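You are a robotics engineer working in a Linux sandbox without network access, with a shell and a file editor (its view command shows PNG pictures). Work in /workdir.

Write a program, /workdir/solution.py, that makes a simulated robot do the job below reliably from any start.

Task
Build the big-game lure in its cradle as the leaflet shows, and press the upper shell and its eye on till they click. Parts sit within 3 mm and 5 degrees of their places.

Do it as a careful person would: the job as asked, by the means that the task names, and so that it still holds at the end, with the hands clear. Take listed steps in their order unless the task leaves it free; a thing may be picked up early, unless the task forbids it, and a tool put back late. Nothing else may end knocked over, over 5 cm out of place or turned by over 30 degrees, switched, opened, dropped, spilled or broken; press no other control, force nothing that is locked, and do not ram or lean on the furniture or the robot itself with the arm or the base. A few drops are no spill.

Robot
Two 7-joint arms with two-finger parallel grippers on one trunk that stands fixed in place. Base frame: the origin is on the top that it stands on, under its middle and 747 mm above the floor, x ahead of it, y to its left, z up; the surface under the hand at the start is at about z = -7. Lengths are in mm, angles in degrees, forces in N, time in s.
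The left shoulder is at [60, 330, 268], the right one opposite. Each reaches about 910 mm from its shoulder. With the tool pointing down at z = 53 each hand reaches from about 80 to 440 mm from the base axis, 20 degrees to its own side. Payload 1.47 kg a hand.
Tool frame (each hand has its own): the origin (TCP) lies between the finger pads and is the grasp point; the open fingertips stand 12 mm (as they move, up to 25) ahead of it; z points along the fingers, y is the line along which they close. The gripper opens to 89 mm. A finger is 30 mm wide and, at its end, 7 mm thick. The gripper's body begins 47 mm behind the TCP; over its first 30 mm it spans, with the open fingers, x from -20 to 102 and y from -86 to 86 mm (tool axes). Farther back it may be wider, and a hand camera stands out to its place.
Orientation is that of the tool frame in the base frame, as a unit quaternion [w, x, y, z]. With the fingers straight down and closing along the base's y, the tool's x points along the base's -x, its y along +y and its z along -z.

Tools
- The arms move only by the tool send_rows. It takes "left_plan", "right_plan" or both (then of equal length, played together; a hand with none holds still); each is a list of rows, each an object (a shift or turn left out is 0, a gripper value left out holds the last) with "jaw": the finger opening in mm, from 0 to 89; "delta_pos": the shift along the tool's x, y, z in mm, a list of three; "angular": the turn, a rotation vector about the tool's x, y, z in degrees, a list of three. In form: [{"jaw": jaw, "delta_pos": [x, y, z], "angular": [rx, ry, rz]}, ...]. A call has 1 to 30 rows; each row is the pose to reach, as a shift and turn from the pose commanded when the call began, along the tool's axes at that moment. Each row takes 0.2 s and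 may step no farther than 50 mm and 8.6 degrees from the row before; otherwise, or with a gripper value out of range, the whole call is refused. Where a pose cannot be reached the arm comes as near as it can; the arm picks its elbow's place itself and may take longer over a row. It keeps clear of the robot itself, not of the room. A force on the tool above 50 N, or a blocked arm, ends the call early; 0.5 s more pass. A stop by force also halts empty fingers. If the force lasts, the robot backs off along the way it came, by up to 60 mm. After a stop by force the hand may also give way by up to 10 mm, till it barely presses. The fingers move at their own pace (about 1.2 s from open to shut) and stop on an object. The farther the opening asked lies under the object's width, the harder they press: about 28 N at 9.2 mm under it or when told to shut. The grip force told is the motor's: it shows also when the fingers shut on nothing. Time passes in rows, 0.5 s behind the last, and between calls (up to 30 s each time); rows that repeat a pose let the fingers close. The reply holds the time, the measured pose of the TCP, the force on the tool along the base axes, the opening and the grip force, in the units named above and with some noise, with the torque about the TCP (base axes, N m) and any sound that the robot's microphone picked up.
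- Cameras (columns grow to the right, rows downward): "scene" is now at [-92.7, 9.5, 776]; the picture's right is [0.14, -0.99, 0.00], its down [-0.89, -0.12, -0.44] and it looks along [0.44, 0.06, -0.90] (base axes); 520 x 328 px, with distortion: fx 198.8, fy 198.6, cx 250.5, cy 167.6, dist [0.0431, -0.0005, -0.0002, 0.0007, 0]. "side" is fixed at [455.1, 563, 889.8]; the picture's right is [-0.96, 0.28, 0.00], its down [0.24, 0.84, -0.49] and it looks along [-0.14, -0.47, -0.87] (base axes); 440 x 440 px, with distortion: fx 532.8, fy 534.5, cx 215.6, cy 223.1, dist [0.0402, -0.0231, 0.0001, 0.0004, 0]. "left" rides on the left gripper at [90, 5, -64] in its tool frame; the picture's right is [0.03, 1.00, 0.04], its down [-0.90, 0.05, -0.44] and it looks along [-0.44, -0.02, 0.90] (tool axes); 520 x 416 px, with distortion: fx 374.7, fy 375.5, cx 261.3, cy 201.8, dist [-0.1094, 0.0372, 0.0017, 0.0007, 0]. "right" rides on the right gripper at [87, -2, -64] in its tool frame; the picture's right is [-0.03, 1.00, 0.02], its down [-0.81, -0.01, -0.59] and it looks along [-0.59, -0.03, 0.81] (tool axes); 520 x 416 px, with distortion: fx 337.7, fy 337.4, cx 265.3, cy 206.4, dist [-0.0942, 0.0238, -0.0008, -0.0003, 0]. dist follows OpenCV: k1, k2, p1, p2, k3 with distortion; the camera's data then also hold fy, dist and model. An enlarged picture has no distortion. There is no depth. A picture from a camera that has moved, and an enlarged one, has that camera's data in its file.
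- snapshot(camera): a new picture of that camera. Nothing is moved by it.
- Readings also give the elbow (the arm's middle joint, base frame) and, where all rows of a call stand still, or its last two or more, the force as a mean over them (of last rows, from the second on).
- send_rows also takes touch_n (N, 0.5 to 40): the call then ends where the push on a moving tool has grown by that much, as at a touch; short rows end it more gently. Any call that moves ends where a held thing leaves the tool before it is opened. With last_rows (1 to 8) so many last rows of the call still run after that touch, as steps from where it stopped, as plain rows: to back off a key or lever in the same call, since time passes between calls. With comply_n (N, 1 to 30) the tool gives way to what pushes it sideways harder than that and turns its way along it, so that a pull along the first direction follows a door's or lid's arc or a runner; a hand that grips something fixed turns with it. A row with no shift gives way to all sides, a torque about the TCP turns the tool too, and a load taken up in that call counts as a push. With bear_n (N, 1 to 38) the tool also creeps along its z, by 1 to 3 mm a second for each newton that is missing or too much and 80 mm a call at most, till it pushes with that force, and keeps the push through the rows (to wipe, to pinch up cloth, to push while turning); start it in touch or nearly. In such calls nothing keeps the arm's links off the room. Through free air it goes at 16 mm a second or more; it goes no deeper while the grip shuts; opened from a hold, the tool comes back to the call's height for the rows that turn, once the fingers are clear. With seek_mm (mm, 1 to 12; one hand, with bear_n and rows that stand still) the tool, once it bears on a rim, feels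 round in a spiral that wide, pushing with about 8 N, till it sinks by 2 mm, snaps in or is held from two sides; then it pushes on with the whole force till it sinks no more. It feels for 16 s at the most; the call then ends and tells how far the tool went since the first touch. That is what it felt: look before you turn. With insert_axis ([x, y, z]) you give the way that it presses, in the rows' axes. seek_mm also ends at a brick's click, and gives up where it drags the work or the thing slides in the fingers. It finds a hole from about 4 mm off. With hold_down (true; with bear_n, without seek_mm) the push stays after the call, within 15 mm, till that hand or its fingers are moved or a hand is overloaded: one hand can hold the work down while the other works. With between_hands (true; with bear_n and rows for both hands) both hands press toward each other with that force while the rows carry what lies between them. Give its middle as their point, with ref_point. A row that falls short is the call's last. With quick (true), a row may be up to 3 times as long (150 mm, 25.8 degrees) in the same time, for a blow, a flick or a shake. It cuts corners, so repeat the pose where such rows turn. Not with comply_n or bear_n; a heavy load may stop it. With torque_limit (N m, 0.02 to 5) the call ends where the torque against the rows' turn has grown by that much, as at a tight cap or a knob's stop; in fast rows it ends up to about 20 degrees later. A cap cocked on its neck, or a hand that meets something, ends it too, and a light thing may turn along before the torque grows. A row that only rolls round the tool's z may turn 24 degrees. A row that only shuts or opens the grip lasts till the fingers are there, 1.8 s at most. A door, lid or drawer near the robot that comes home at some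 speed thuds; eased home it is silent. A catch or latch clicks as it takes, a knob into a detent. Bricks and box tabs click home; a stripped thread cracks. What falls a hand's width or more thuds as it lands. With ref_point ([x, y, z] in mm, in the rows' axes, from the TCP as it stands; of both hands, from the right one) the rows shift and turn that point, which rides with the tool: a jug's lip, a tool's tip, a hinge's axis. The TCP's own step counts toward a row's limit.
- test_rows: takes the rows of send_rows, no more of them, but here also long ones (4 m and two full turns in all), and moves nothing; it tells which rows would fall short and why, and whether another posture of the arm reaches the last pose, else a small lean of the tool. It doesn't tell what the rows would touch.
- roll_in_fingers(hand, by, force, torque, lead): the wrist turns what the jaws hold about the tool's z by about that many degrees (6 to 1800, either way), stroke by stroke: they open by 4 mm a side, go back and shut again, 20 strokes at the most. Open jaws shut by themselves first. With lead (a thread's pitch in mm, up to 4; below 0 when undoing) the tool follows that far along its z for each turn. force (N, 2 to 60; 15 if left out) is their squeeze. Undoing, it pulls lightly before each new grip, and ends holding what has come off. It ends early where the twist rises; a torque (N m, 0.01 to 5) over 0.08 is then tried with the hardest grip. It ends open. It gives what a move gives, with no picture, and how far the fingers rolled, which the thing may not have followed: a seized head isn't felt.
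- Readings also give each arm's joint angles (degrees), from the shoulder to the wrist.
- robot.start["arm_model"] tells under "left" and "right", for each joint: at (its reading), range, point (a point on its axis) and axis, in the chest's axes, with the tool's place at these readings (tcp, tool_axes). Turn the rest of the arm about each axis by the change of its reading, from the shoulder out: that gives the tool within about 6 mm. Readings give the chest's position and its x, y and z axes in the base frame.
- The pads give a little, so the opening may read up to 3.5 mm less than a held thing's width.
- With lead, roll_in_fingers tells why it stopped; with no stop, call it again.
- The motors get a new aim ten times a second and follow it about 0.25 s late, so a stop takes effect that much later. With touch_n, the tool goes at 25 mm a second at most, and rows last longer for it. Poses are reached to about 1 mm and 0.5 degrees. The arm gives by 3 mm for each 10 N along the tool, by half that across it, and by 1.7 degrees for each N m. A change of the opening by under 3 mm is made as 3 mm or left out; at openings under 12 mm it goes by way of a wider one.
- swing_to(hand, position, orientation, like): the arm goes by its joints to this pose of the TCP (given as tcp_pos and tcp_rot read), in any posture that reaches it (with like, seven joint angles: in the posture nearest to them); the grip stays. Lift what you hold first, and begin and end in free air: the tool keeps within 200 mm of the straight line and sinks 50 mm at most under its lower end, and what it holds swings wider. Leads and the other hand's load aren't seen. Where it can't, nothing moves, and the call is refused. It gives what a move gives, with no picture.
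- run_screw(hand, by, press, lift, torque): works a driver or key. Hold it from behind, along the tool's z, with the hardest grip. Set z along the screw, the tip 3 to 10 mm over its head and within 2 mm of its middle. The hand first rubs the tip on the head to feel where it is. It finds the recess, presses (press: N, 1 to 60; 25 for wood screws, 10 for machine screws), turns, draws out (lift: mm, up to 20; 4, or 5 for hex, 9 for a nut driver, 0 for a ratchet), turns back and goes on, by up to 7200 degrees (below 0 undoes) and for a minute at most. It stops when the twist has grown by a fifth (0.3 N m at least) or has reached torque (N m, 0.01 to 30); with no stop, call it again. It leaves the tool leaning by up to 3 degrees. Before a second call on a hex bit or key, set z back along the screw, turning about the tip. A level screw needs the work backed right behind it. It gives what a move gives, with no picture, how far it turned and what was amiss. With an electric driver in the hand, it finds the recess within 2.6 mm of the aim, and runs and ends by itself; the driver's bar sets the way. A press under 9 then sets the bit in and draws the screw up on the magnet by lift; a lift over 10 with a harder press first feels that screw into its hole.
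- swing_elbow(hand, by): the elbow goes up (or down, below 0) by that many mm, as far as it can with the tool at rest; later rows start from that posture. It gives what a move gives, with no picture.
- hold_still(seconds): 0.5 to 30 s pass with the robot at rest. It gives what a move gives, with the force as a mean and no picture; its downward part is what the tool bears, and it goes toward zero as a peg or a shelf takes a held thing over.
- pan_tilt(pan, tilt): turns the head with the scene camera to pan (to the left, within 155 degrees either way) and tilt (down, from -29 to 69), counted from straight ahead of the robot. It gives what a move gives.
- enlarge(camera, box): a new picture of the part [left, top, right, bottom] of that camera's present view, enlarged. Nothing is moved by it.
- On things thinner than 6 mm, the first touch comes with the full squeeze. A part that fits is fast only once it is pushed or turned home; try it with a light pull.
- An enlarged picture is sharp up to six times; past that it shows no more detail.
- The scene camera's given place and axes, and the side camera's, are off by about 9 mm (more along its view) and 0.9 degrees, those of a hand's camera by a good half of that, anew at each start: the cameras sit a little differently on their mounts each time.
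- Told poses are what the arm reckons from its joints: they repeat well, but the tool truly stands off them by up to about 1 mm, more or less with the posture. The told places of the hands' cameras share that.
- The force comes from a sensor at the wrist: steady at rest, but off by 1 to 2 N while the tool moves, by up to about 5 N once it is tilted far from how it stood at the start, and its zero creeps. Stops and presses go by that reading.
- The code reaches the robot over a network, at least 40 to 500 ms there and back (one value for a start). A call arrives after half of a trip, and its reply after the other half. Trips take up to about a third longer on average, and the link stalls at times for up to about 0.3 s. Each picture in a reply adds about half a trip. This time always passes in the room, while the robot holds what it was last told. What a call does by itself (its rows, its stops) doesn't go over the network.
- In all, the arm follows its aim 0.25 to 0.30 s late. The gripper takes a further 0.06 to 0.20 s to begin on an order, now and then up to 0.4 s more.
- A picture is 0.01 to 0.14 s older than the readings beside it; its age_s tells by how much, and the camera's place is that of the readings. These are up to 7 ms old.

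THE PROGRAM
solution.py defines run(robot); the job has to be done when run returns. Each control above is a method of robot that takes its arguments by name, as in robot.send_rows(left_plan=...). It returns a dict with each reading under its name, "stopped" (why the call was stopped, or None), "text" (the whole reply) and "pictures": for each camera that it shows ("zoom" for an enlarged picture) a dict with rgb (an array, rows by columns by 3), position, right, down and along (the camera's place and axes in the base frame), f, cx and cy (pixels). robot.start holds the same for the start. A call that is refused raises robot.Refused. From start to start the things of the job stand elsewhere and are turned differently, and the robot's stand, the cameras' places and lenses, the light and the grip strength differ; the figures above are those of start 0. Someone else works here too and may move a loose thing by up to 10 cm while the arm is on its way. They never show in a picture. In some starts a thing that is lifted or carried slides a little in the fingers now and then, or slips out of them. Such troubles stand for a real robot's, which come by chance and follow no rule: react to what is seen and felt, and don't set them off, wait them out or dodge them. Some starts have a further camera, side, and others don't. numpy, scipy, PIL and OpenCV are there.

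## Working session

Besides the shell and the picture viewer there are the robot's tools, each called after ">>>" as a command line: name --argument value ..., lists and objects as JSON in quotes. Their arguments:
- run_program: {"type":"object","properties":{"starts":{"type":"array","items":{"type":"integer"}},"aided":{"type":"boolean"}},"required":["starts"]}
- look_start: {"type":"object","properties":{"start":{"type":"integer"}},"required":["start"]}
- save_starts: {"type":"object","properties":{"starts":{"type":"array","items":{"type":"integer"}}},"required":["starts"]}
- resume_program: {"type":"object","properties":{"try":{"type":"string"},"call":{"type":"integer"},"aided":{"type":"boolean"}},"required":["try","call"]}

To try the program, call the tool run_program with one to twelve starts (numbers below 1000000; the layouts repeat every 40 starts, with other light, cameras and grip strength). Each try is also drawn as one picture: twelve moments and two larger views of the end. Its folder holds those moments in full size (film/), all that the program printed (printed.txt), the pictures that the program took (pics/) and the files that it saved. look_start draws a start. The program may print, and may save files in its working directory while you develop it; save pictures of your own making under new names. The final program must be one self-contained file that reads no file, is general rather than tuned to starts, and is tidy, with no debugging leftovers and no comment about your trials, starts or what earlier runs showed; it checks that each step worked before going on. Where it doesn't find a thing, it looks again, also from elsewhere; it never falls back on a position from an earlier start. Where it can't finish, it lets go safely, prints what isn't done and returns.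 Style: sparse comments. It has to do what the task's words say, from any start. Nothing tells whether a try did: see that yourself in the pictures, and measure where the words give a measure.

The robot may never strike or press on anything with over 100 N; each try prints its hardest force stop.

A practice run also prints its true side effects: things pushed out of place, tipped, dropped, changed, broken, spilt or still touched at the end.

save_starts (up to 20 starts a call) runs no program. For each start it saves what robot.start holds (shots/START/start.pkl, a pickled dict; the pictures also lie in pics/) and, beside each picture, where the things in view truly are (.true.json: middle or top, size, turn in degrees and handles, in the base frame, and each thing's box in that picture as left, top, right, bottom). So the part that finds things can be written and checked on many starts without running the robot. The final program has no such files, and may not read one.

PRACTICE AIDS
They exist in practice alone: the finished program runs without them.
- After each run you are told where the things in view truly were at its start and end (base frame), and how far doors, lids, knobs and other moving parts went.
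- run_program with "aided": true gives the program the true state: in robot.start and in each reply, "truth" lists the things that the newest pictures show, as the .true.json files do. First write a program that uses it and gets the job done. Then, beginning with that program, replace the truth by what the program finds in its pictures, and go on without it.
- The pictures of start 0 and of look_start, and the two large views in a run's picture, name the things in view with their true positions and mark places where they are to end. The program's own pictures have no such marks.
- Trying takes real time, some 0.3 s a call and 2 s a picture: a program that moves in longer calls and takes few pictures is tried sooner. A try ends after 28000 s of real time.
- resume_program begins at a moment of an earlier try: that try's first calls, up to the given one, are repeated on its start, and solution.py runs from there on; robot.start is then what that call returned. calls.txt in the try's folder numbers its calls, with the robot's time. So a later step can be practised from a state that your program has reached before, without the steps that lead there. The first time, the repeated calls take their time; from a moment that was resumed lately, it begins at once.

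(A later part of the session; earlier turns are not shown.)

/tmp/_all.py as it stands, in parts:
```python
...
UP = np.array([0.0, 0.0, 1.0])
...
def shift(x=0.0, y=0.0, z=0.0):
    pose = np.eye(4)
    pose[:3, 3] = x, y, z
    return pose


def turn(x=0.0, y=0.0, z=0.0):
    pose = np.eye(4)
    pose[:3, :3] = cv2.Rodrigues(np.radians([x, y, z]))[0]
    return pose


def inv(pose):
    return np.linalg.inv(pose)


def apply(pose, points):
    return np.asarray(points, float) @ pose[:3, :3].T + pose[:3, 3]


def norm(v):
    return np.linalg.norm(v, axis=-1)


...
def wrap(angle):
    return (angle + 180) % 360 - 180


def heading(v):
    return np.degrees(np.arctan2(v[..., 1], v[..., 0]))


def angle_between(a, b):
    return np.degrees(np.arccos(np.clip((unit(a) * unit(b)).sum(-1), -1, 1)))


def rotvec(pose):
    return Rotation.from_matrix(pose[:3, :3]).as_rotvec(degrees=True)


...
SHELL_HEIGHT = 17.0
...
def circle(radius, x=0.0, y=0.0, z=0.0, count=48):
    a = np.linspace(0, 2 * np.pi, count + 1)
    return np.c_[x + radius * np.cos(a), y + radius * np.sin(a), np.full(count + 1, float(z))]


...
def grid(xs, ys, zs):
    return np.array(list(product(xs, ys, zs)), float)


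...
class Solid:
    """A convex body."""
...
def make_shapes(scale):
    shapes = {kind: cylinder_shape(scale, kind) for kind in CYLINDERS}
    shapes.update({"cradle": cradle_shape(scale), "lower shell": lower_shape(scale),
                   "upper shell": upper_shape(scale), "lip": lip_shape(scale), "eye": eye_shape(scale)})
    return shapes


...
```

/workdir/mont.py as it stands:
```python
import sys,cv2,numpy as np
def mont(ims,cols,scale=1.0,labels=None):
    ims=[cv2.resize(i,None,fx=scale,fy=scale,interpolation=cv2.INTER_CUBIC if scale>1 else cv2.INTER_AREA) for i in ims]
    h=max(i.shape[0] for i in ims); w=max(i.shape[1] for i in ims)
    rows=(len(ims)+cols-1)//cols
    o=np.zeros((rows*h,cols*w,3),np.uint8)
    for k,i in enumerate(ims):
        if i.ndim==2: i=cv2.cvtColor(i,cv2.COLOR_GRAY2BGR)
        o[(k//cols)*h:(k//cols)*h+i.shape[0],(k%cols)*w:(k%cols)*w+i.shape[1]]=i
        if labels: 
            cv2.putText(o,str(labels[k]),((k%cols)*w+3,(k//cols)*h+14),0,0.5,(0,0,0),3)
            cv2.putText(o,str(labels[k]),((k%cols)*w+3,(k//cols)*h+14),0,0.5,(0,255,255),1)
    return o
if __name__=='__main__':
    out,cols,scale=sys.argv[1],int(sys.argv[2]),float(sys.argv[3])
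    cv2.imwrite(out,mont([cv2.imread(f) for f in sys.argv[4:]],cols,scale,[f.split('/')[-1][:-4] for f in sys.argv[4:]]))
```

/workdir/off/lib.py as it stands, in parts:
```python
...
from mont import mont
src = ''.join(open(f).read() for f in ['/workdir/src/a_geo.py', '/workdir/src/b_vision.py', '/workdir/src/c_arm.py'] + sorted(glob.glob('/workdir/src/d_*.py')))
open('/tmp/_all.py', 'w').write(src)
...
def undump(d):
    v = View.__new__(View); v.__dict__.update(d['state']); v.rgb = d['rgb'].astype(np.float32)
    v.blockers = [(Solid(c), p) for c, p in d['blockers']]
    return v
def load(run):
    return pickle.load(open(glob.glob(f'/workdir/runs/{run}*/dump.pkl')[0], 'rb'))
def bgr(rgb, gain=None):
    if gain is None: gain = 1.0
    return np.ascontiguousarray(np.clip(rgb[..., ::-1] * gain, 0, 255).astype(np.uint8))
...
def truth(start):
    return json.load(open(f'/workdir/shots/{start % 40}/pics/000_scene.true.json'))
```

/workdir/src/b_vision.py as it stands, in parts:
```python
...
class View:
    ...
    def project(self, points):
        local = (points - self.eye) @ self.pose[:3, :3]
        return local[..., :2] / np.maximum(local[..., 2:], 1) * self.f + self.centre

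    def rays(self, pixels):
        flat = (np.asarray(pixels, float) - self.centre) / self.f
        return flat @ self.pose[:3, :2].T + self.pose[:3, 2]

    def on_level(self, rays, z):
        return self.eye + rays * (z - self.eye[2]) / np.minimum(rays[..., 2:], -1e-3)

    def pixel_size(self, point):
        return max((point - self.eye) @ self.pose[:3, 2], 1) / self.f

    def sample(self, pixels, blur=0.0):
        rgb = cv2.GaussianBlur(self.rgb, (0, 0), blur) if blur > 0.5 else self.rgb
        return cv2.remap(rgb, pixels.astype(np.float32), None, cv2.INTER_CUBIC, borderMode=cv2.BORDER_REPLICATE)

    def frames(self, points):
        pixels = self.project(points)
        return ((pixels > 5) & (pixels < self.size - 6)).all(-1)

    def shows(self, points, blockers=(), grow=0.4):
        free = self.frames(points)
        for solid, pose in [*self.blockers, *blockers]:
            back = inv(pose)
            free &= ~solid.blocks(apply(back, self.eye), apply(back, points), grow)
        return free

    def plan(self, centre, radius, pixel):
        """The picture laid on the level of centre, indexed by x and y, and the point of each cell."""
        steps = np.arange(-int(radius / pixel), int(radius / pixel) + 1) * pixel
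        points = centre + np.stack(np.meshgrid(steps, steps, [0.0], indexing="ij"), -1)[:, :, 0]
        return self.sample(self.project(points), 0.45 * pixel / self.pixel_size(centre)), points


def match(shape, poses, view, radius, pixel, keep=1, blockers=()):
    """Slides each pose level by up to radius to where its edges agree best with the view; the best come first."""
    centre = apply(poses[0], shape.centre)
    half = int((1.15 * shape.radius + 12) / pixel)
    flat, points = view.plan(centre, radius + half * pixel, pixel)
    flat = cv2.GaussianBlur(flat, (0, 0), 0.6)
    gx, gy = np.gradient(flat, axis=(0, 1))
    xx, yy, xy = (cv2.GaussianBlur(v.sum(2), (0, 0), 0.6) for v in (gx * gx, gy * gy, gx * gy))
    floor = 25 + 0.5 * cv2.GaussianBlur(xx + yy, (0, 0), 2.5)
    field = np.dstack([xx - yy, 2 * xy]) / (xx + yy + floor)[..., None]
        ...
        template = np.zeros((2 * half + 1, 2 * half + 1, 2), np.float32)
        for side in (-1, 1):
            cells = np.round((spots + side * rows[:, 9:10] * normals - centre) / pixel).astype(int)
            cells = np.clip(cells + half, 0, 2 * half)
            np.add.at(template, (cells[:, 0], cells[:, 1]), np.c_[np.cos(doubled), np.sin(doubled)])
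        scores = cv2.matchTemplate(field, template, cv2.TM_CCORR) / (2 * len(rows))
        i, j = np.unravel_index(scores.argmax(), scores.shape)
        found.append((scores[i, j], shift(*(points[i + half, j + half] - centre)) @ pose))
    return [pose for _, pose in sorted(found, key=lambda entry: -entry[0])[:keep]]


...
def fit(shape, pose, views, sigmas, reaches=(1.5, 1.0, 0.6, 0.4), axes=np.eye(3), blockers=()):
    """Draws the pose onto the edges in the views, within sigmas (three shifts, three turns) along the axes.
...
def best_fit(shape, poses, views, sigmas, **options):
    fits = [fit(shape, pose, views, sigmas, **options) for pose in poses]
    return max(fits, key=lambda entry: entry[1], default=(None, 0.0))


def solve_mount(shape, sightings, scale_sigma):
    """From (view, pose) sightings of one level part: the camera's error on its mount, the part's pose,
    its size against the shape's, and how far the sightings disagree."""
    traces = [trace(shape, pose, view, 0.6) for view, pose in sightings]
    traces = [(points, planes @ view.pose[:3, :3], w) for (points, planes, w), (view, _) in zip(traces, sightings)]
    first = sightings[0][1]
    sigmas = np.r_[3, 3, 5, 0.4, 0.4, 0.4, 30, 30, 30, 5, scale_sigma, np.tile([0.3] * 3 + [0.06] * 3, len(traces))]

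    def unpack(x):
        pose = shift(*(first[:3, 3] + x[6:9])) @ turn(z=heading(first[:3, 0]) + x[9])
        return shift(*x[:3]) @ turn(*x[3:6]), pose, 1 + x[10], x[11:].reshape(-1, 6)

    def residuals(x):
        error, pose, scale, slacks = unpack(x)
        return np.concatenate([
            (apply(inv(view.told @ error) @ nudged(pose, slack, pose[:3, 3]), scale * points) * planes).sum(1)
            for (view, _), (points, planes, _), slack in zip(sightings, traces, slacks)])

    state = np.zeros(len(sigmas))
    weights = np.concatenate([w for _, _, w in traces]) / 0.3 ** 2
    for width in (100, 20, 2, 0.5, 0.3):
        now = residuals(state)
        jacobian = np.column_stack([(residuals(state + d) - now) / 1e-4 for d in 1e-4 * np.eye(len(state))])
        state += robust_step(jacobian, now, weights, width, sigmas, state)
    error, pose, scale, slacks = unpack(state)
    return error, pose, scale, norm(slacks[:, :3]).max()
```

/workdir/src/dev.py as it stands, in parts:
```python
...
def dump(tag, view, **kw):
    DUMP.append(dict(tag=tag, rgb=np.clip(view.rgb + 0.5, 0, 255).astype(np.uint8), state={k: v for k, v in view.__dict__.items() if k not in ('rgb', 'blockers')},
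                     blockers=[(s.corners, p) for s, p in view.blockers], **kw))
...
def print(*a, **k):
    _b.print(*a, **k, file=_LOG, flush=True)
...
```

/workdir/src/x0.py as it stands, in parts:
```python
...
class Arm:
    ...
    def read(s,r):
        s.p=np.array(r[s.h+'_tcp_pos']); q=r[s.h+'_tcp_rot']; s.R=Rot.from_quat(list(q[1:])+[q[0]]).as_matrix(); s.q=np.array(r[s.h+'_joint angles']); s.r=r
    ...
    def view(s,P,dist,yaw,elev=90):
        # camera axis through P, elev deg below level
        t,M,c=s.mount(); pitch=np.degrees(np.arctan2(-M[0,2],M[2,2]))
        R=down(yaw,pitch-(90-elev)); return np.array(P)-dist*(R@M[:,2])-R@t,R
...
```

View /workdir/v/b.png

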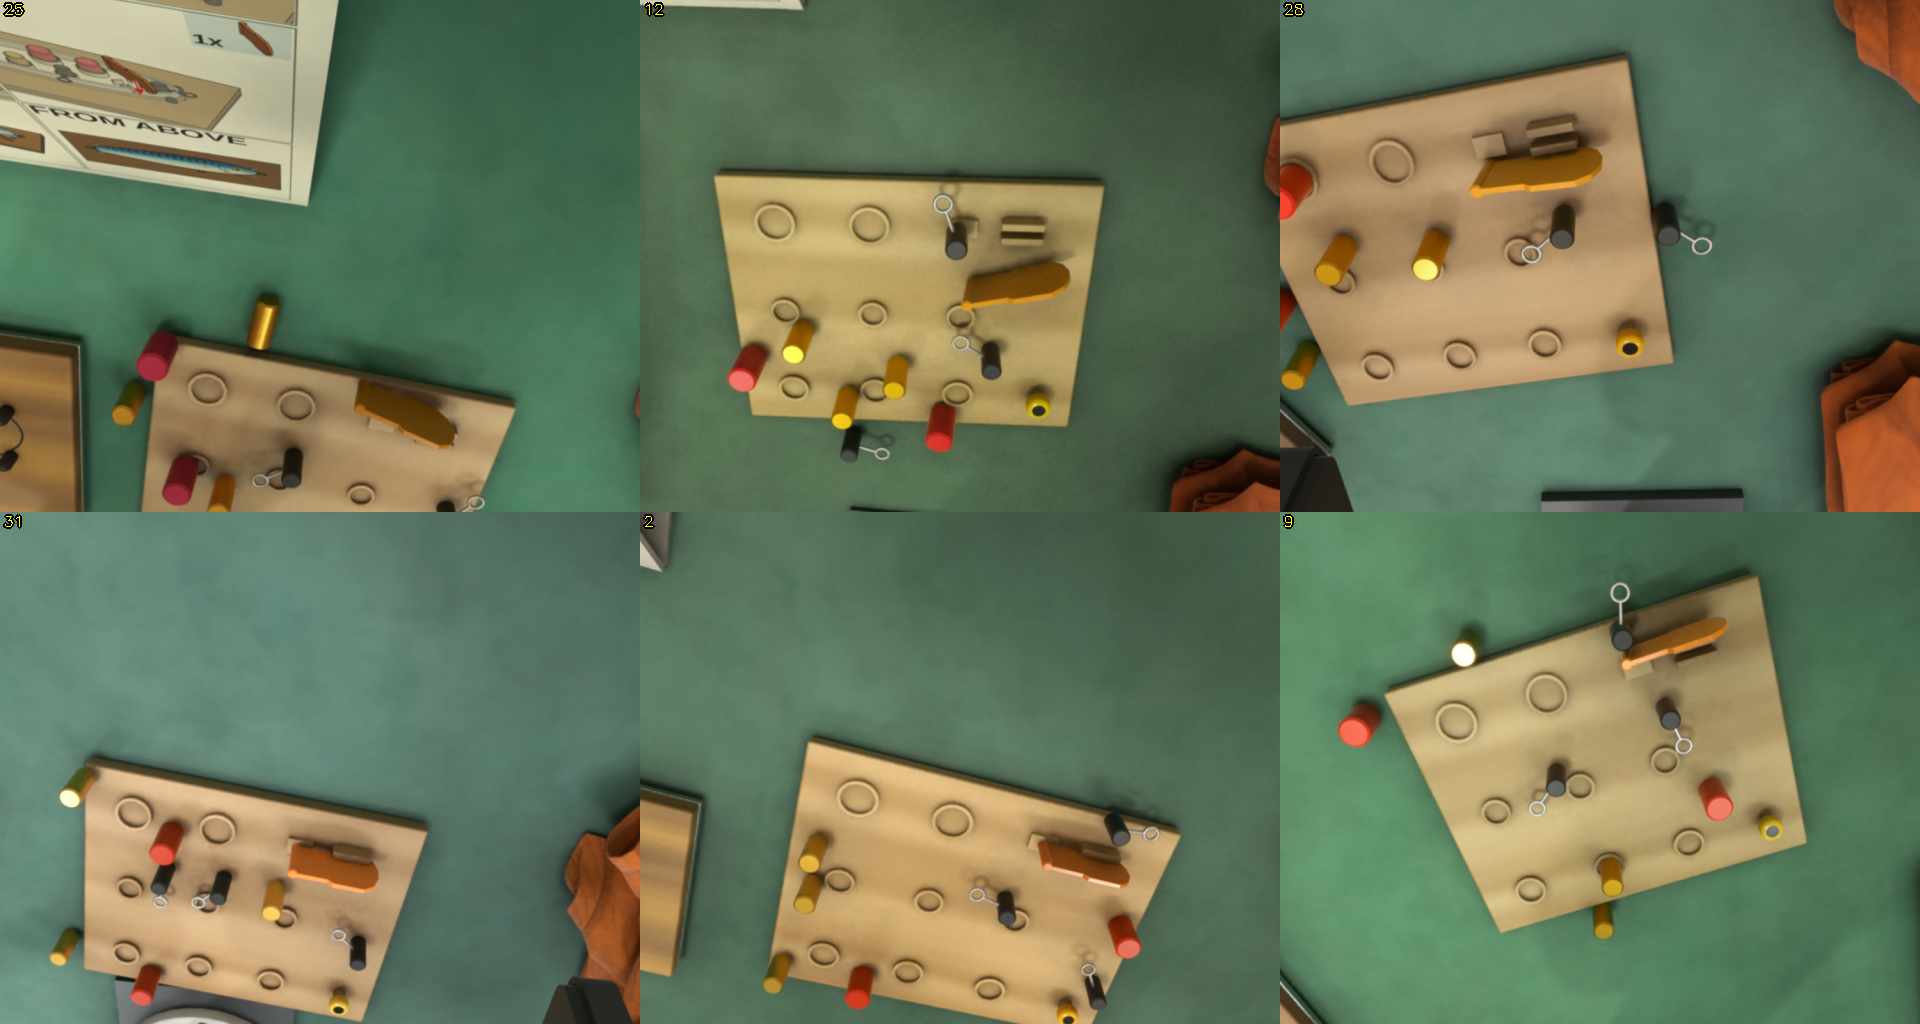

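View /workdir/v/a.png

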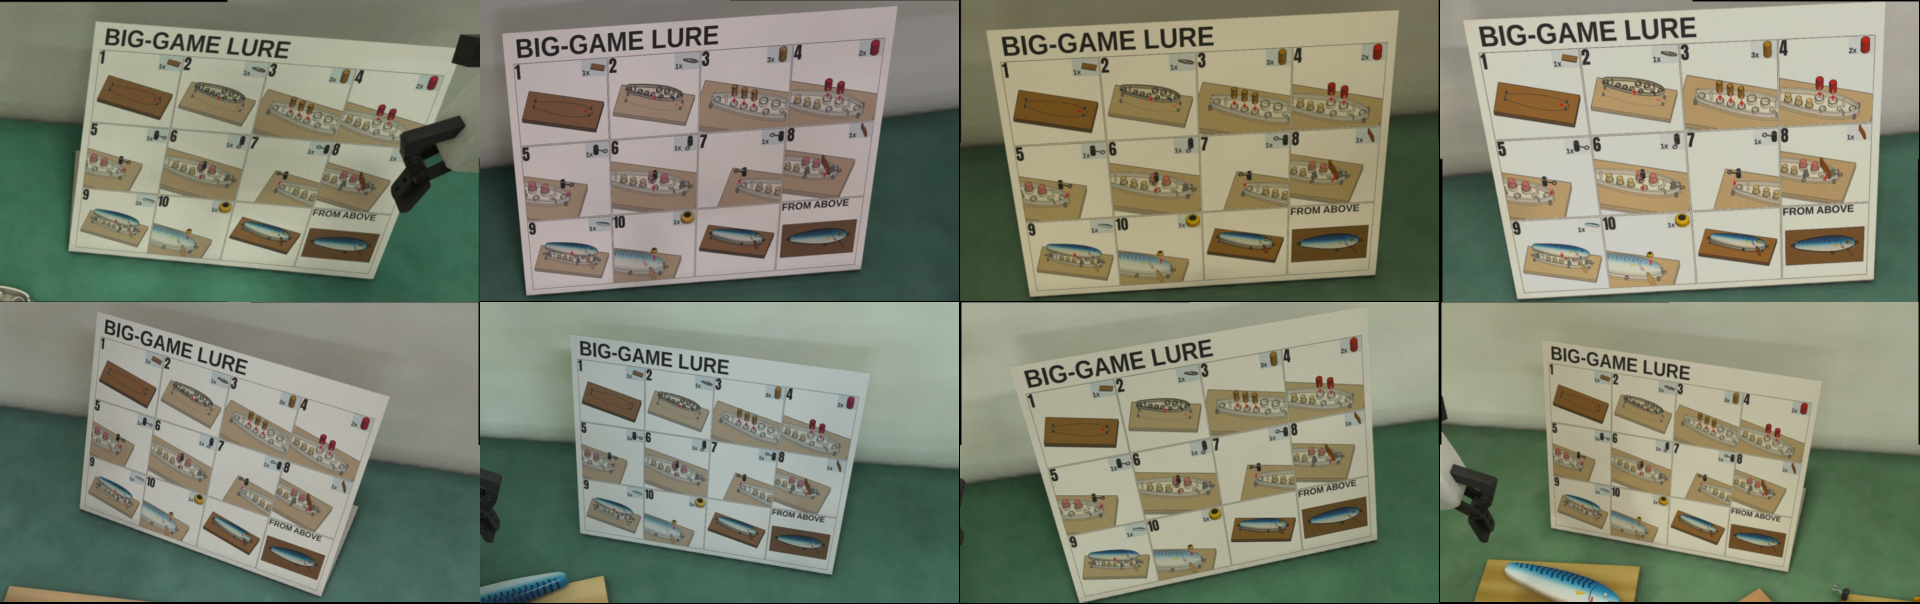

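```bash
cd /workdir && python3 - <<'E'
s=open('src/b_vision.py').read()
s=s.replace("np.r_[3, 3, 5, 0.4, 0.4, 0.4, 30,","np.r_[4, 4, 9, 0.4, 0.4, 0.4, 30,")
s+='''

# ---------------------------------------------------------------- finding parts

class Part:
    def __init__(self, kind, shape, pose):
        self.kind, self.shape, self.pose = kind, shape, pose

    @property
    def centre(self):
        return apply(self.pose, self.shape.centre)

    @property
    def lying(self):
        return self.pose[2, 2] < 0.7

    def cloud(self):
        return apply(self.pose, self.shape.cloud)

    def silhouette(self, view):
        mask = np.zeros(view.rgb.shape[:2], np.uint8)
        for solid in self.shape.solids:
            pixels = view.project(apply(self.pose, solid.corners)).clip(-2e4, 2e4).round().astype(np.int32)
            cv2.fillConvexPoly(mask, cv2.convexHull(pixels), 1)
        return mask


def solids_of(parts):
    return [(solid, part.pose) for part in parts if not part.shape.hollow for solid in part.shape.solids]


def grown(mask, pixels):
    """The mask widened by so many pixels, or narrowed for a negative number."""
    if pixels < 0:
        return cv2.distanceTransform((mask > 0).astype(np.uint8), cv2.DIST_L2, 3) > -pixels
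    return cv2.distanceTransform((mask == 0).astype(np.uint8), cv2.DIST_L2, 3) <= pixels


def green(rgb):
    return rgb[..., 1] > 1.15 * rgb[..., 0] + 4


def colour_masks(rgb):
    """Where each group of fittings may be, going by colour."""
    r, g, b = np.moveaxis(rgb, 2, 0)
    return {("weight", "lip", "eye"): (b < 0.3 * r) & (b < 0.55 * g) & (g > 0.33 * r) & (g < 1.3 * r) & (r > 25),
            ("rattle",): (g < 0.42 * r) & (g - b < 0.22 * r) & (r > 40),
            ("hanger",): (rgb.max(2) < 100) & (rgb.max(2) > 4) & (np.abs(r - g) < 0.17 * g + 4) & (b > 0.55 * g)}


def rests(kind):
    """The ways in which a part of this kind may lie, each with the yaws worth trying."""
    full, half = range(0, 360, 8), range(0, 180, 10)
    return {"weight": [(np.eye(4), [0]), (turn(x=90), half)], "rattle": [(np.eye(4), [0]), (turn(x=90), half)],
            "hanger": [(np.eye(4), full), (turn(x=90), full)], "lip": [(turn(y=-5), full), (turn(x=90), full)],
            "eye": [(np.eye(4), [0])]}[kind]


def fitting_at(pixel, kinds, shapes, view, mask, level, known):
    """The fitting that best explains the coloured spot at the pixel, and how well it does."""
    best, blockers = (None, 0.0), solids_of(known)
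    for kind in kinds:
        shape = shapes[kind]
        for rest, yaws in rests(kind):
            rest = rest @ shift(*-shape.centre)
            spot = view.on_level(view.rays(pixel), level - apply(rest, shape.cloud)[:, 2].min() + 8 * (kind == "eye"))
            near = [blocker for blocker in blockers if norm(blocker[1][:3, 3] - spot) < 70]
            poses = [shift(*spot) @ turn(z=yaw) @ rest for yaw in yaws]
            for pose in match(shape, poses, view, 26 if kind == "lip" else 11, 0.7, 2, near):
                pose, share = fit(shape, pose, [view], [5, 5, 4, 2, 2, 5], (2, 1.4, 1, 0.6), blockers=near)
                part = Part(kind, shape, pose)
                inside = part.silhouette(view)
                merit = share * min(1, 0.5 + (inside & mask).sum() / (inside.sum() + 1))
                merit *= min(1, 0.3 + view.shows(part.cloud()[::5], near).mean()) + 0.1 * (kind == "lip")
                best = max(best, (part, merit), key=lambda entry: entry[1])
    return best


def find_fittings(shapes, view, level, known):
    """The fittings in the view, other than the known parts."""
    spots = view.on_level(view.rays(np.moveaxis(np.mgrid[:view.size[1]:6, :view.size[0]:6][::-1], 0, 2)), level)
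    clear = view.shows(spots.reshape(-1, 3), grow=2).reshape(spots.shape[:2]) & (norm(spots - view.eye) < 620)
    clear = cv2.resize(clear.astype(np.uint8), tuple(view.size), interpolation=cv2.INTER_NEAREST) > 0
    mm = 1 / view.pixel_size(view.on_level(view.rays(view.size / 2), level))
    found = []
    for kinds, mask in colour_masks(view.rgb).items():
        left = mask & clear & ~grown(cv2.blur(mask * 1.0, (int(50 * mm),) * 2, borderType=0) > 0.7, 30 * mm)
        left &= ~grown(sum((part.silhouette(view) for part in known + found), np.zeros_like(mask)), 1.5 * mm)
        for _ in range(16):
            _, density, _, pixel = cv2.minMaxLoc(cv2.blur(left.astype(np.float32), (int(15 * mm),) * 2))
            if density < 0.2:
                break
            part, merit = fitting_at(pixel, kinds, shapes, view, mask, level, known + found)
            done = cv2.circle(np.zeros(mask.shape, np.uint8), pixel, int((4 if merit > 0.6 else 14) * mm), 1, -1)
            if part: part.merit = merit; SEEN.append(part)
            if merit > 0.6:
                found.append(part)
                done |= grown(part.silhouette(view), 1.5 * mm)
            left &= done == 0
    return found


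def find_shell(kind, shape, view, level):
    """The shell in the view, also where it leans over the edge of something, and how well it fits."""
    middle = view.on_level(view.rays(view.size / 2), level + SHELL_HEIGHT / 2)
    poses = [shift(*middle) @ turn(z=yaw) @ shift(*-shape.centre) for yaw in np.arange(0, 360, 1.5)]
    fits = []
    for pose in match(shape, poses, view, 260, 1.8, keep=4):
        for roll in (0, -10, 10, -20, 20):
            leaning = [pose @ turn(z=yaw) @ turn(roll, pitch) for yaw in (-2, 0, 2, 180) for pitch in (-3, 0, 3)]
            fits.append(best_fit(shape, match(shape, leaning, view, 25, 1.2), [view], [10, 10, 10, 8, 8, 3],
                                 reaches=(3, 2, 1.5, 1, 0.7, 0.5)))
    pose, share = max(fits, key=lambda entry: entry[1])
    return Part(kind, shape, pose), share
SEEN = []
'''
open('src/b_vision.py','w').write(s)
E
cat > off/t_det.py <<'E'
exec(open('/workdir/off/lib.py').read())
NAMES = {'brass weight': 'weight', 'lure rattle': 'rattle', 'hook hanger': 'hanger', 'diving lip': 'lip', 'lure eye': 'eye', 'lower lure shell': 'lower shell', 'upper lure shell': 'upper shell'}
LEAF = Solid(np.r_[grid((-3, 195), (-235, 235), [-20, 0]), grid([130], (-235, 235), [270])])
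for f in sorted(sum((glob.glob(f'runs/{a}/dump.pkl') for a in sys.argv[1:]), [])):
    st = int(f.split('start')[1].split('/')[0]); TT = [t for t in truth(st)['things'] if t['name'] in NAMES]
    for d in pickle.load(open(f, 'rb')):
        if d['tag'] != 'survey': continue
        v = undump(d); S = make_shapes(d['scale']); t0 = time.time(); v.blockers.append((LEAF, d['leaflet'])); SEEN.clear()
        if d['side'] == 'right':
            found = find_fittings(S, v, d['table'] + 6, [])
        else:
            found = []
            for k in ('lower shell', 'upper shell'):
                p, m = find_shell(k, S[k], v, d['table'] + 7); p.merit = m; found.append(p); SEEN.append(p)
        o = []; used = set()
        for p in SEEN:
            c = apply(p.pose, [10, 0, 12]) if p.kind == 'hanger' else p.centre
            cand = [(norm(np.array(t['centre'])[:2] - c[:2]), i) for i, t in enumerate(TT) if NAMES[t['name']] == p.kind]
            e, i = min(cand) if cand else (99, -1)
            if e < 8: used.add(i)
            if e < 8 or p.merit > 0.45:
                o.append(f"{p.kind[:3]}{'L' if p.lying else ''}{'' if e < 8 else '!FALSE'}:{p.merit:.2f}/{e:.0f}" + (f"/{wrap(heading(p.pose[:3,0]) - TT[i]['yaw']):.0f}" if p.kind[:3] in 'han lip low upp' else '') + (f"/t{angle_between(p.pose[:3,2],UP):.0f}:{TT[i]['tilt']}" if 'shell' in p.kind else ''))
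        miss = [NAMES[t['name']] for i, t in enumerate(TT) if i not in used and ('shell' in t['name']) == (d['side'] == 'left')]
        print(st, len(found), ' '.join(o), 'MISS' if miss else '', miss or '', f'{time.time() - t0:.0f}s', len(SEEN))
E
python3 off/t_det.py '009*' '008*'
```

```text
22 8 weiL!FALSE:0.55/161 lip:0.96/0/-0 weiL!FALSE:0.50/174 wei:0.73/1 wei:0.68/1 lip!FALSE:0.48/203/-100 eye:0.96/2 weiL!FALSE:0.45/174 rat:0.83/1 han:0.92/2/1 han:0.94/0/1 han:0.89/2/2 han:0.39/2/-0 MISS ['weight', 'rattle'] 8s 27
22 6 weiL!FALSE:0.59/288 weiL!FALSE:0.53/253 lip:0.94/2/-0 wei:0.76/1 weiL!FALSE:0.57/275 eye:0.91/1 weiL!FALSE:0.53/254 rat:0.87/1 hanL!FALSE:0.47/196/-46 han:0.81/1/1 han:0.60/2/-1 MISS ['weight', 'weight', 'rattle', 'hanger'] 9s 32
22 2 low:0.95/1/-0/t0:0 upp:0.89/1/0/t0:0   7s 2
35 8 wei:0.74/2 weiL:0.87/1 wei:0.71/0 eye:0.95/2 ratL:0.93/0 ratL:0.91/1 ratL!FALSE:0.56/287 hanL!FALSE:0.51/36/-40 han:0.93/1/-1 han:0.42/1/-167 han:0.97/1/0 MISS ['hanger', 'lip'] 8s 36
35 5 weiL:0.90/2 eye:0.95/3 wei:0.55/3 lip:0.79/3/-0 ratL:0.88/1 ratL:0.94/2 ratL!FALSE:0.45/349 hanL!FALSE:0.54/237/-38 MISS ['weight', 'hanger', 'hanger', 'hanger'] 8s 37
35 2 low:0.95/1/-0/t1:0 upp:0.95/1/-0/t1:0   8s 2
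0 8 lip:0.91/2/-1 wei:0.86/1 wei:0.87/1 wei:0.86/1 eye:0.88/5 weiL!FALSE:0.47/117 lipL!FALSE:0.50/23/171 ratL:0.86/4 rat:0.60/1 han:0.86/2/-1 han:0.80/1/1 MISS ['hanger'] 10s 33
0 2 low:0.93/1/1/t0:0 upp:0.90/1/-0/t0:0   8s 2
12 7 lip:0.93/1/0 wei:0.86/1 wei:0.81/1 wei:0.81/2 eye:0.93/4 rat:0.78/3 rat:0.91/1 MISS ['hanger', 'hanger', 'hanger'] 8s 26
12 2 low:0.94/0/0/t0:0 upp:0.96/1/0/t0:0   8s 2
2 8 lip:0.82/4/1 wei:0.86/3 wei:0.88/1 wei:0.85/4 eye:0.91/4 rat:0.74/1 han:0.86/2/0 hanL!FALSE:0.45/127/177 hanL!FALSE:0.56/247/-121 han:0.83/2/0 MISS ['rattle', 'hanger'] 9s 39
2 2 low:0.94/0/-0/t0:0 upp:0.89/1/-1/t17:17   7s 2
25 10 lip:0.89/2/-0 wei:0.85/2 wei:0.92/4 weiL:0.85/2 eye:0.91/5 rat:0.86/2 rat:0.92/3 han:0.84/2/-0 han:0.90/4/1 han:0.86/5/2   7s 29
25 2 low:0.93/0/0/t0:0 upp:0.95/1/0/t0:0   8s 2
28 10 lip:0.84/1/0 wei:0.90/2 wei:0.83/2 wei:0.79/1 eye:0.96/3 rat:0.86/1 rat:0.84/2 han:0.79/2/1 han:0.84/1/-0 han:0.78/1/-0   9s 28
28 2 low:0.89/1/-0/t0:0 upp:0.88/1/0/t5:5   8s 2
31 10 lip:0.80/3/1 lip!FALSE:0.47/228/35 lipL!FALSE:0.51/246/60 wei:0.84/2 wei:0.77/0 lip!FALSE:0.46/228/35 lip!FALSE:0.52/258/10 wei:0.64/1 eye:0.84/7 rat:0.84/1 rat:0.76/2 hanL!FALSE:0.47/99/135 han:0.85/5/2 han:0.83/3/-0 han:0.88/5/2   9s 29
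31 2 low:0.90/0/0/t0:0 upp:0.94/0/1/t1:0   7s 2
9 7 lip:0.74/1/-1 weiL!FALSE:0.57/217 wei:0.79/2 wei:0.81/1 wei!FALSE:0.49/73 weiL!FALSE:0.59/219 eye:0.96/2 weiL!FALSE:0.58/108 rat:0.69/1 rat:0.59/1 hanL!FALSE:0.49/24/-165 han:0.88/0/0 han:0.91/1/-1 MISS ['weight', 'hanger'] 10s 32
9 2 upp:0.93/1/-0/t1:0 MISS ['lower shell'] 7s 2
```

```bash
cd /workdir && cat > off/v_mask.py <<'E'
exec(open('/workdir/off/lib.py').read())
ims=[]
for a in sys.argv[1:]:
    d=[d for d in pickle.load(open(f'runs/{a}/dump.pkl','rb')) if d['tag']=='survey'][0]
    v=undump(d); im=bgr(v.rgb); im2=(im*0.6).astype(np.uint8)
    for m,c in zip(colour_masks(v.rgb).values(), [(0,255,255),(0,0,255),(255,0,255)]): im2[m]=c
    ims.append(im2)
cv2.imwrite('v/a.png', mont(ims,3,0.43,sys.argv[1:]))
E
python3 off/v_mask.py 009_start12 009_start9 008_start22 008_start35 009_start0 009_start2
```

```text
(no output)
```

View /workdir/v/a.png

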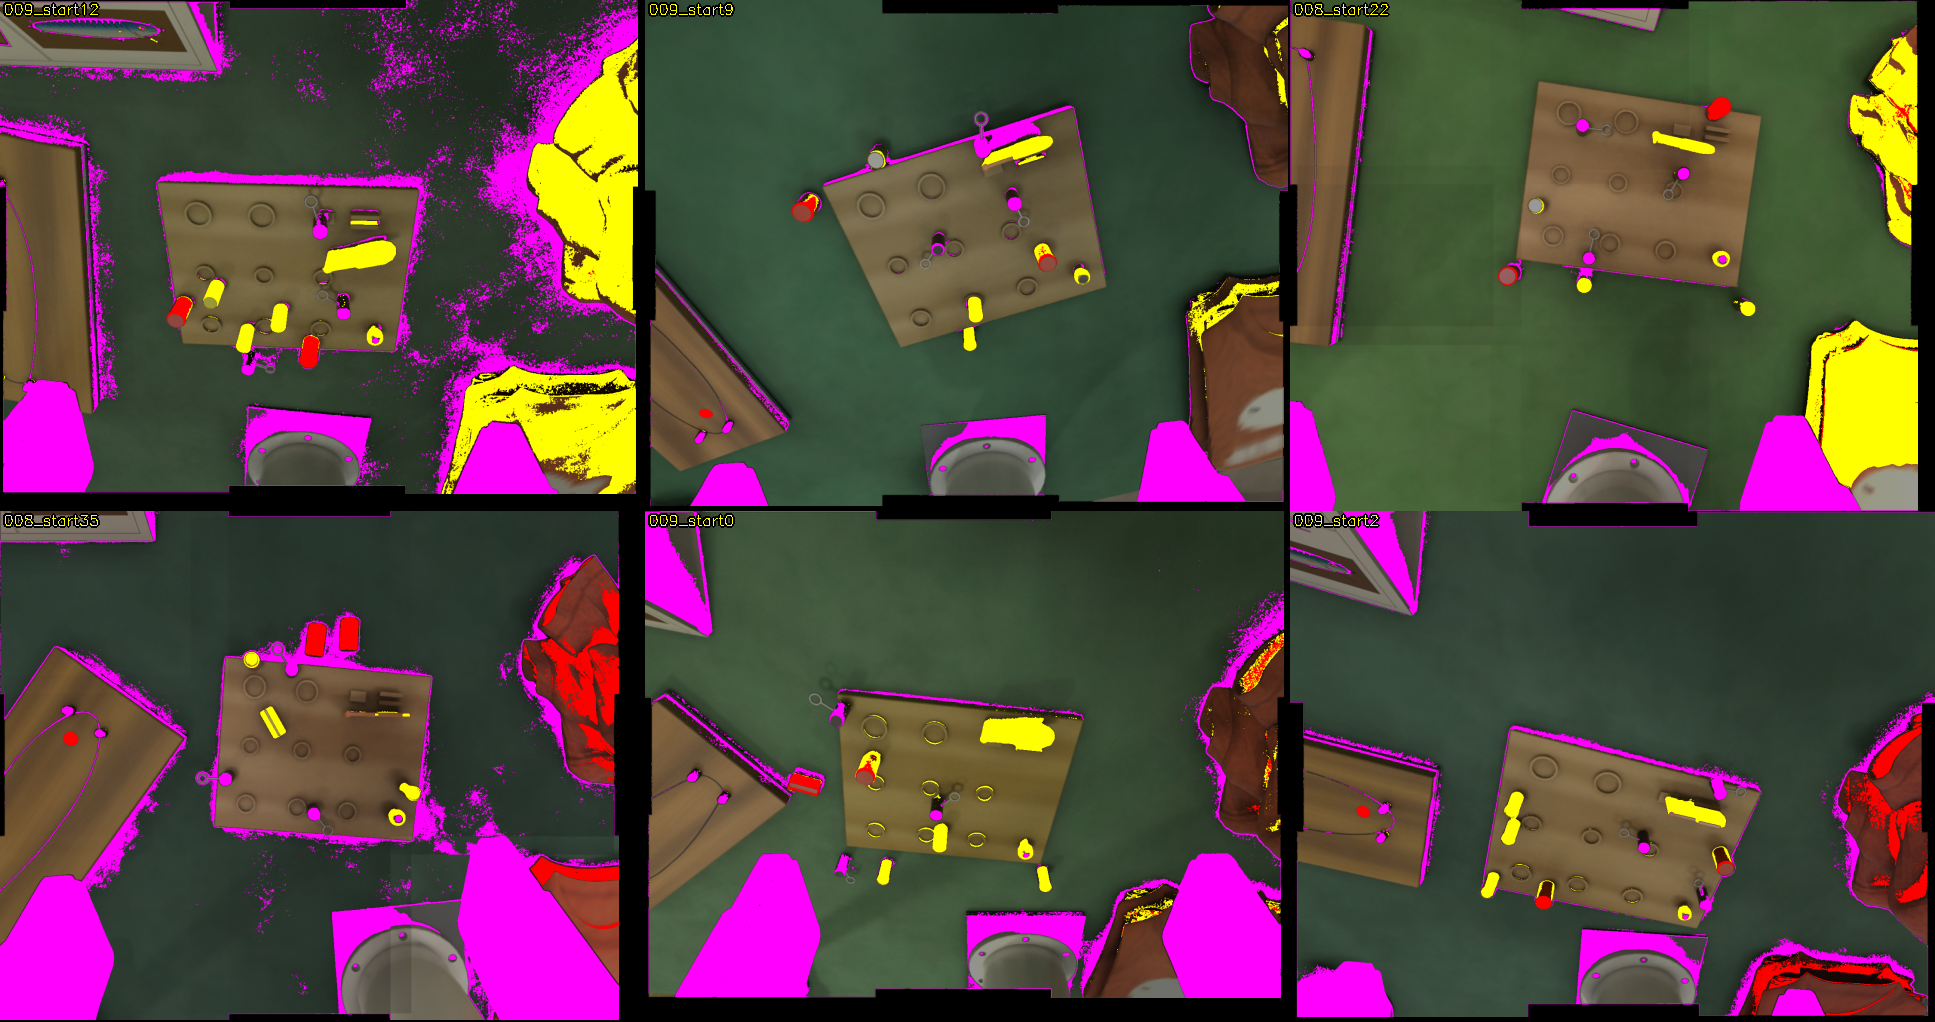

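```bash
cd /workdir && python3 - <<'E'
s=open('src/b_vision.py').read()
a=s.index("def colour_masks"); b=s.index("def rests")
s=s[:a]+'''def kinds_coloured(colour):
    """The kinds of fitting that may have this colour."""
    r, g, b = colour + 3
    yellow = b < 0.55 * g and 0.4 * r < g < 1.4 * r
    allowed = {"weight": yellow or min(r, g) > 215, "eye": yellow, "lip": b < 0.62 * g and 0.35 * r < g < 0.8 * r,
               "rattle": g < 0.62 * r and g - b < 0.3 * r, "hanger": g < 125 and 0.72 * r < g < 1.45 * r and b > 0.5 * g}
    return [kind for kind in allowed if allowed[kind]]


'''+s[b:]
a=s.index("def fitting_at"); b=s.index("def find_shell")
s=s[:a]+'''def fitting_at(pixel, kinds, shapes, view, level, known):
    """The fitting that best explains the spot at the pixel, and how well it does."""
    best, blockers = (None, 0.0), solids_of(known)
    for kind in kinds:
        shape = shapes[kind]
        for rest, yaws in rests(kind):
            rest = rest @ shift(*-shape.centre)
            spot = view.on_level(view.rays(pixel), level - apply(rest, shape.cloud)[:, 2].min() + 8 * (kind == "eye"))
            near = [blocker for blocker in blockers if norm(blocker[1][:3, 3] - spot) < 70]
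            poses = [shift(*spot) @ turn(z=yaw) @ rest for yaw in yaws]
            for pose in match(shape, poses, view, 28 if kind == "lip" else 12, 0.7, 2, near):
                pose, share = fit(shape, pose, [view], [5, 5, 4, 2, 2, 5], (2, 1.4, 1, 0.6), blockers=near)
                part = Part(kind, shape, pose)
                body = apply(pose, shape.solids[0].cloud(3))
                seen = view.shows(body, near)
                if seen.mean() > 0.5 and kind in kinds_coloured(np.median(view.colours(body[seen]), axis=0)):
                    part.colour = np.median(view.colours(body[seen]), axis=0)
                    best = max(best, (part, share), key=lambda entry: entry[1])
    return best


def find_fittings(shapes, view, level, known):
    """The fittings in the view, other than the known parts; tries the spots that stand out from the mat or wood."""
    middle = view.on_level(view.rays(view.size / 2), level + 12)
    flat, points = view.plan(middle, min(300, view.size[0] * view.pixel_size(middle)), 1.0)
    ground = cv2.medianBlur(flat.clip(0, 255).astype(np.uint8), 55).astype(np.float32)
    r, g, b = np.moveaxis(np.log((flat.clip(0) + 10) / (ground + 10)), 2, 0)
    contrast = cv2.GaussianBlur(cv2.medianBlur(np.hypot(r - g, 0.7 * (b - g)) + 0.6 * np.abs(g), 5), (0, 0), 3)
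    free = view.shows(points[::2, ::2].reshape(-1, 3), grow=3).reshape(points[::2, ::2].shape[:2])
    contrast *= free.repeat(2, 0).repeat(2, 1)[:len(flat), :len(flat)] & ~grown(ground[..., 1] < 0.53 * ground[..., 0], 8)
    pixels = view.project(points)
    columns, rows = np.moveaxis(np.clip(pixels, 0, view.size - 1).astype(int), 2, 0)
    found, explained = [], list(known)
    for _ in range(50):
        while explained:
            contrast *= ~grown(explained.pop().silhouette(view)[rows, columns], 4)
        cell = np.unravel_index(contrast.argmax(), contrast.shape)
        if contrast[cell] < 0.3:
            break
        colours = view.colours(circle(4, *points[cell], 6))
        kinds = sorted({kind for colour in [flat[cell], *colours] for kind in kinds_coloured(colour)})
        part, share = fitting_at(pixels[cell], kinds, shapes, view, level, known + found)
        if part: part.merit = share; part.contrast = contrast[cell], _; SEEN.append(part)
        if share > 0.62 and all(norm(part.centre - other.centre) > 9 for other in known + found):
            found.append(part)
            explained.append(part)
        contrast *= norm(points - points[cell]) > (5 if explained else 11)
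    return found


'''+s[b:]
s=s.replace("""    def frames(self""","""    def colours(self, points):
        return self.sample(self.project(points[None]))[0]

    def frames(self""")
open('src/b_vision.py','w').write(s)
s=open('off/t_det.py').read()
s=s.replace("""            if e < 8: used.add(i)
""","""            if e < 8: used.add(i); COL.setdefault(p.kind, []).append(np.r_[p.colour, p.contrast] if 'shell' not in p.kind else np.ones(5))
""").replace("LEAF =","COL = {}\nLEAF =").replace("p.merit > 0.45","p.merit > 0.55").replace("        if d['tag'] != 'survey': continue","        if d['tag'] != 'survey' or d['side'] != SIDE: continue").replace("sys.argv[1:]","sys.argv[2:]").replace("COL = {}","SIDE = sys.argv[1]; COL = {}")
s+='''for k, c in COL.items():
    c = np.array(c); r, g, b = (c[:, :3] + 3).T
    print(k, 'g/r', np.percentile(g / r, [0, 50, 100]), 'b/g', np.percentile(b / g, [0, 50, 100]), 'g', np.percentile(g, [0, 50, 100]), '(g-b)/r', ((g - b) / r).max().round(2), 'contrast', c[:, 3].min().round(2), c[:, 4].max())
'''
open('off/t_det.py','w').write(s)
E
python3 off/t_det.py right '009*' '008*'
```

```text
22 5 rat:0.84/1 rat:0.95/1 wei:0.70/1 wei:0.73/1 weiL!FALSE:0.56/161 weiL!FALSE:0.56/173 ratL!FALSE:0.55/189 ratL!FALSE:0.56/189 eye:0.96/2 ratL!FALSE:0.56/189 MISS ['weight', 'hanger', 'hanger', 'hanger', 'lip'] 20s 39
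22 4 rat:0.88/1 lip!FALSE:0.58/234/99 wei:0.76/1 lip!FALSE:0.56/234/99 han:0.90/2/-1 han:0.90/1/1 MISS ['weight', 'weight', 'rattle', 'hanger', 'lip', 'eye'] 21s 32
35 7 ratL:0.92/0 ratL:0.90/1 ratL!FALSE:0.70/288 wei:0.71/0 wei:0.74/2 han:0.93/1/-1 hanL:0.36/3/49 eye:0.95/2 MISS ['weight', 'hanger', 'hanger', 'lip'] 12s 33
35 6 ratL:0.88/1 ratL:0.93/2 han:0.87/2/0 weiL:0.90/2 han:0.86/0/0 eye:0.95/3 MISS ['weight', 'weight', 'hanger', 'lip'] 12s 37
0 12 ratL:0.86/4 rat:0.86/0 wei:0.86/1 weiL!FALSE:0.63/114 wei:0.87/1 wei:0.87/1 eye:0.88/5 lip:0.81/2/-1 hanL!FALSE:0.67/93/-104 han:0.86/1/1 han:0.85/2/-1 han:0.82/2/-1   20s 41
12 12 rat:0.77/3 hanL!FALSE:0.74/245/-62 rat:0.90/1 wei:0.82/2 wei:0.86/1 wei:0.82/1 eye:0.93/4 lip:0.84/1/0 han!FALSE:0.83/20/129 han:0.85/1/-1 hanL!FALSE:0.66/215/-65 han:0.82/0/-1 MISS ['hanger'] 25s 38
2 12 hanL!FALSE:0.68/245/98 rat:0.85/1 rat:0.91/1 wei:0.86/4 lip:0.75/4/1 wei:0.88/1 eye:0.91/4 wei:0.86/3 han:0.82/1/-0 han:0.84/2/0 han:0.85/2/0 hanL!FALSE:0.70/210/98   15s 44
25 10 rat:0.86/2 rat:0.92/3 han:0.90/5/2 wei:0.85/2 wei:0.92/4 lip:0.82/2/-0 weiL:0.85/2 han:0.90/4/1 eye:0.91/5 han:0.86/2/-0 ratL!FALSE:0.55/290   19s 36
28 9 rat:0.83/2 rat:0.86/1 wei:0.83/2 wei:0.81/1 wei:0.91/2 han:0.84/1/-0 lip:0.77/1/0 eye:0.96/3 han:0.79/2/1 lip:0.25/1/4 MISS ['hanger'] 22s 39
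31 12 rat:0.82/2 rat:0.85/1 hanL!FALSE:0.79/224/148 wei:0.82/1 hanL!FALSE:0.65/221/150 lip:0.72/3/1 wei:0.80/1 han:0.89/5/2 han!FALSE:0.82/16/-167 han:0.84/3/-0 wei:0.83/3 eye:0.84/7 MISS ['hanger'] 17s 41
9 8 hanL!FALSE:0.70/311/27 hanL!FALSE:0.72/98/-1 rat:0.89/1 wei:0.81/1 wei:0.79/2 rat:0.89/1 weiL!FALSE:0.59/219 eye:0.96/2 han:0.85/1/-1 MISS ['weight', 'hanger', 'hanger', 'lip'] 19s 40
rattle g/r [0.22 0.34 0.62] b/g [0.31 0.54 1.26] g [ 26.81  46.7  154.89] (g-b)/r 0.24 contrast 1.08 11.0
weight g/r [0.55 0.68 1.  ] b/g [0.05 0.27 0.48] g [ 59.13  88.82 192.82] (g-b)/r 0.8 contrast 0.71 39.0
eye g/r [0.67 0.78 0.89] b/g [0.22 0.32 0.45] g [117.81 142.23 170.77] (g-b)/r 0.67 contrast 0.64 48.0
hanger g/r [0.79 0.87 1.31] b/g [0.54 0.72 0.95] g [29.3  43.41 79.36] (g-b)/r 0.41 contrast 0.62 49.0
lip g/r [0.56 0.65 0.71] b/g [0.09 0.19 0.36] g [61.02 69.3  83.01] (g-b)/r 0.65 contrast 0.86 20.0
```

```bash
cd /workdir && python3 - <<'E'
s=open('src/b_vision.py').read()
s=s.replace("""    return [pose for _, pose in sorted(found, key=lambda entry: -entry[0])[:keep]]
""","""    kept = []
    for _, pose in sorted(found, key=lambda entry: -entry[0]):
        if len(kept) < keep and all(norm(rotvec(inv(pose) @ other)) > 20 or norm((pose - other)[:3, 3]) > 20
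                                    for other in kept):
            kept.append(pose)
    return kept
""").replace("to where its edges agree best with the view; the best come first.","to where its edges agree best with the view; keeps the best unlike ones.")
s=s.replace("return rgb[..., 1] > 1.15 * rgb[..., 0] + 4","""return rgb[..., 1] > 1.1 * rgb[..., 0] + 4


def wooden(rgb):
    r, g, b = np.moveaxis(rgb, -1, 0)
    return ~green(rgb) & (g > 0.58 * r) & (g > 65) & (b < 0.88 * g)""")
s=s.replace("""grow=3).reshape""","""grow=4).reshape""").replace("""[:len(flat), :len(flat)] & ~grown(ground[..., 1] < 0.53 * ground[..., 0], 8)
""","""[:len(flat), :len(flat)] & ~grown(flat.max(2) < 2, 8)
    contrast *= ~grown(grown(~green(flat) & ~wooden(flat), -20), 34)
""")
s=s.replace("""                    best = max(best, (part, share), key""","""                    share -= 0.15 * (part.lying and kind in ("hanger", "lip"))
                    best = max(best, (part, share), key""").replace("0.7, 2, near)","0.7, 3, near)").replace("contrast[cell] < 0.3","contrast[cell] < 0.25")
s=s.replace('''"rattle": g < 0.62 * r''','''"rattle": g < 0.68 * r''').replace("and b > 0.5 * g}","and b > 0.42 * g}").replace("0.72 * r < g < 1.45 * r","0.7 * r < g < 1.5 * r").replace("yellow = b < 0.55 * g","yellow = b < 0.6 * g")
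open('src/b_vision.py','w').write(s)
E
python3 off/t_det.py right '009*' '008*' & python3 off/t_det.py left '009_start9' > /tmp/l.txt; wait; cat /tmp/l.txt
```

```text
22 8 rat:0.84/1 rat:0.95/1 wei:0.70/1 wei:0.73/1 eye:0.96/2 han:0.89/2/2 han:0.91/0/-1 wei:0.68/1 MISS ['hanger', 'lip'] 22s 41
22 6 rat:0.88/1 wei:0.76/1 han:0.88/2/-1 han:0.90/1/1 lip:0.86/3/-0 eye:0.91/1 MISS ['weight', 'weight', 'rattle', 'hanger'] 14s 33
35 10 ratL:0.82/0 ratL:0.90/1 wei:0.71/0 wei:0.74/2 han:0.68/2/-1 hanL:0.27/3/49 eye:0.95/2 weiL:0.87/1 han:0.92/1/0 lip:0.82/3/0 han:0.97/1/0 han:0.34/1/-175   14s 32
35 7 ratL:0.88/1 ratL:0.93/2 han:0.83/3/-3 weiL:0.90/2 han:0.86/0/0 eye:0.95/3 lip:0.87/3/-0 han:0.37/2/179 MISS ['weight', 'weight', 'hanger'] 15s 34
0 12 ratL:0.86/4 rat:0.86/0 wei:0.86/1 weiL!FALSE:0.63/114 wei:0.87/1 wei:0.87/1 lip:0.41/1/3 eye:0.88/5 lip:0.50/1/173 weiL!FALSE:0.59/130 lip:0.55/2/1 lip:0.47/1/172 weiL!FALSE:0.56/130 han:0.85/1/-1 han:0.85/2/-1 weiL!FALSE:0.69/224 han:0.81/4/1 lip:0.44/3/2 weiL!FALSE:0.61/207 lip:0.81/2/-1 lip:0.48/2/172   22s 48
12 10 rat:0.77/3 rat:0.90/1 wei:0.82/2 wei:0.86/1 wei:0.82/1 eye:0.93/4 lip:0.84/1/0 han:0.85/1/-2 han:0.85/1/-1 han:0.82/0/-1   18s 31
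2 10 rat:0.85/1 rat:0.91/1 wei:0.86/4 lip:0.75/4/1 wei:0.88/1 eye:0.91/4 wei:0.86/3 han:0.82/1/-0 han:0.84/2/0 han:0.85/2/0 eye:0.84/3 lip:0.37/2/1 lip:0.56/2/2 lip:0.66/4/3   20s 40
25 10 rat:0.86/2 rat:0.92/3 han:0.90/5/2 wei:0.85/2 wei:0.92/4 lip:0.82/2/-0 weiL:0.85/2 han:0.90/4/1 eye:0.91/5 han:0.86/2/-0 hanL!FALSE:0.56/187/-125 weiL:0.36/2   22s 40
28 10 rat:0.83/2 rat:0.86/1 wei:0.83/2 wei:0.81/1 wei:0.91/2 han:0.84/1/-0 lip:0.77/1/0 eye:0.96/3 han:0.77/2/-0 han:0.87/1/-0   18s 34
31 11 rat:0.82/2 rat:0.85/1 wei:0.82/1 lip:0.72/3/1 wei:0.80/1 han:0.89/5/2 han:0.85/5/1 han:0.84/3/-0 wei:0.83/3 eye:0.84/7 han!FALSE:0.62/62/140   17s 41
9 9 rat:0.89/1 wei:0.81/1 wei:0.79/2 rat:0.89/1 eye:0.96/2 han:0.85/1/-1 han:0.87/0/0 lip:0.70/1/-1 han:0.91/1/-0 hanL:0.18/4/28 MISS ['weight'] 20s 41
rattle g/r [0.22 0.34 0.62] b/g [0.31 0.54 1.26] g [ 26.81  46.7  154.89] (g-b)/r 0.24 contrast 1.08 3.0
weight g/r [0.55 0.68 1.  ] b/g [0.05 0.27 0.93] g [ 59.13  91.85 250.14] (g-b)/r 0.8 contrast 0.49 48.0
eye g/r [0.67 0.78 0.89] b/g [0.22 0.32 0.45] g [117.81 144.57 220.41] (g-b)/r 0.67 contrast 0.52 31.0
hanger g/r [0.76 0.88 1.31] b/g [0.53 0.72 0.95] g [29.3  48.77 85.64] (g-b)/r 0.41 contrast 0.37 45.0
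lip g/r [0.56 0.65 0.72] b/g [0.08 0.19 0.62] g [ 61.02  65.93 126.1 ] (g-b)/r 0.66 contrast 0.5 40.0
9 2 low:0.87/2/-0/t21:21 upp:0.93/1/-0/t1:0   7s 2
lower shell g/r [1. 1. 1.] b/g [1. 1. 1.] g [4. 4. 4.] (g-b)/r 0.0 contrast 1.0 1.0
upper shell g/r [1. 1. 1.] b/g [1. 1. 1.] g [4. 4. 4.] (g-b)/r 0.0 contrast 1.0 1.0
```

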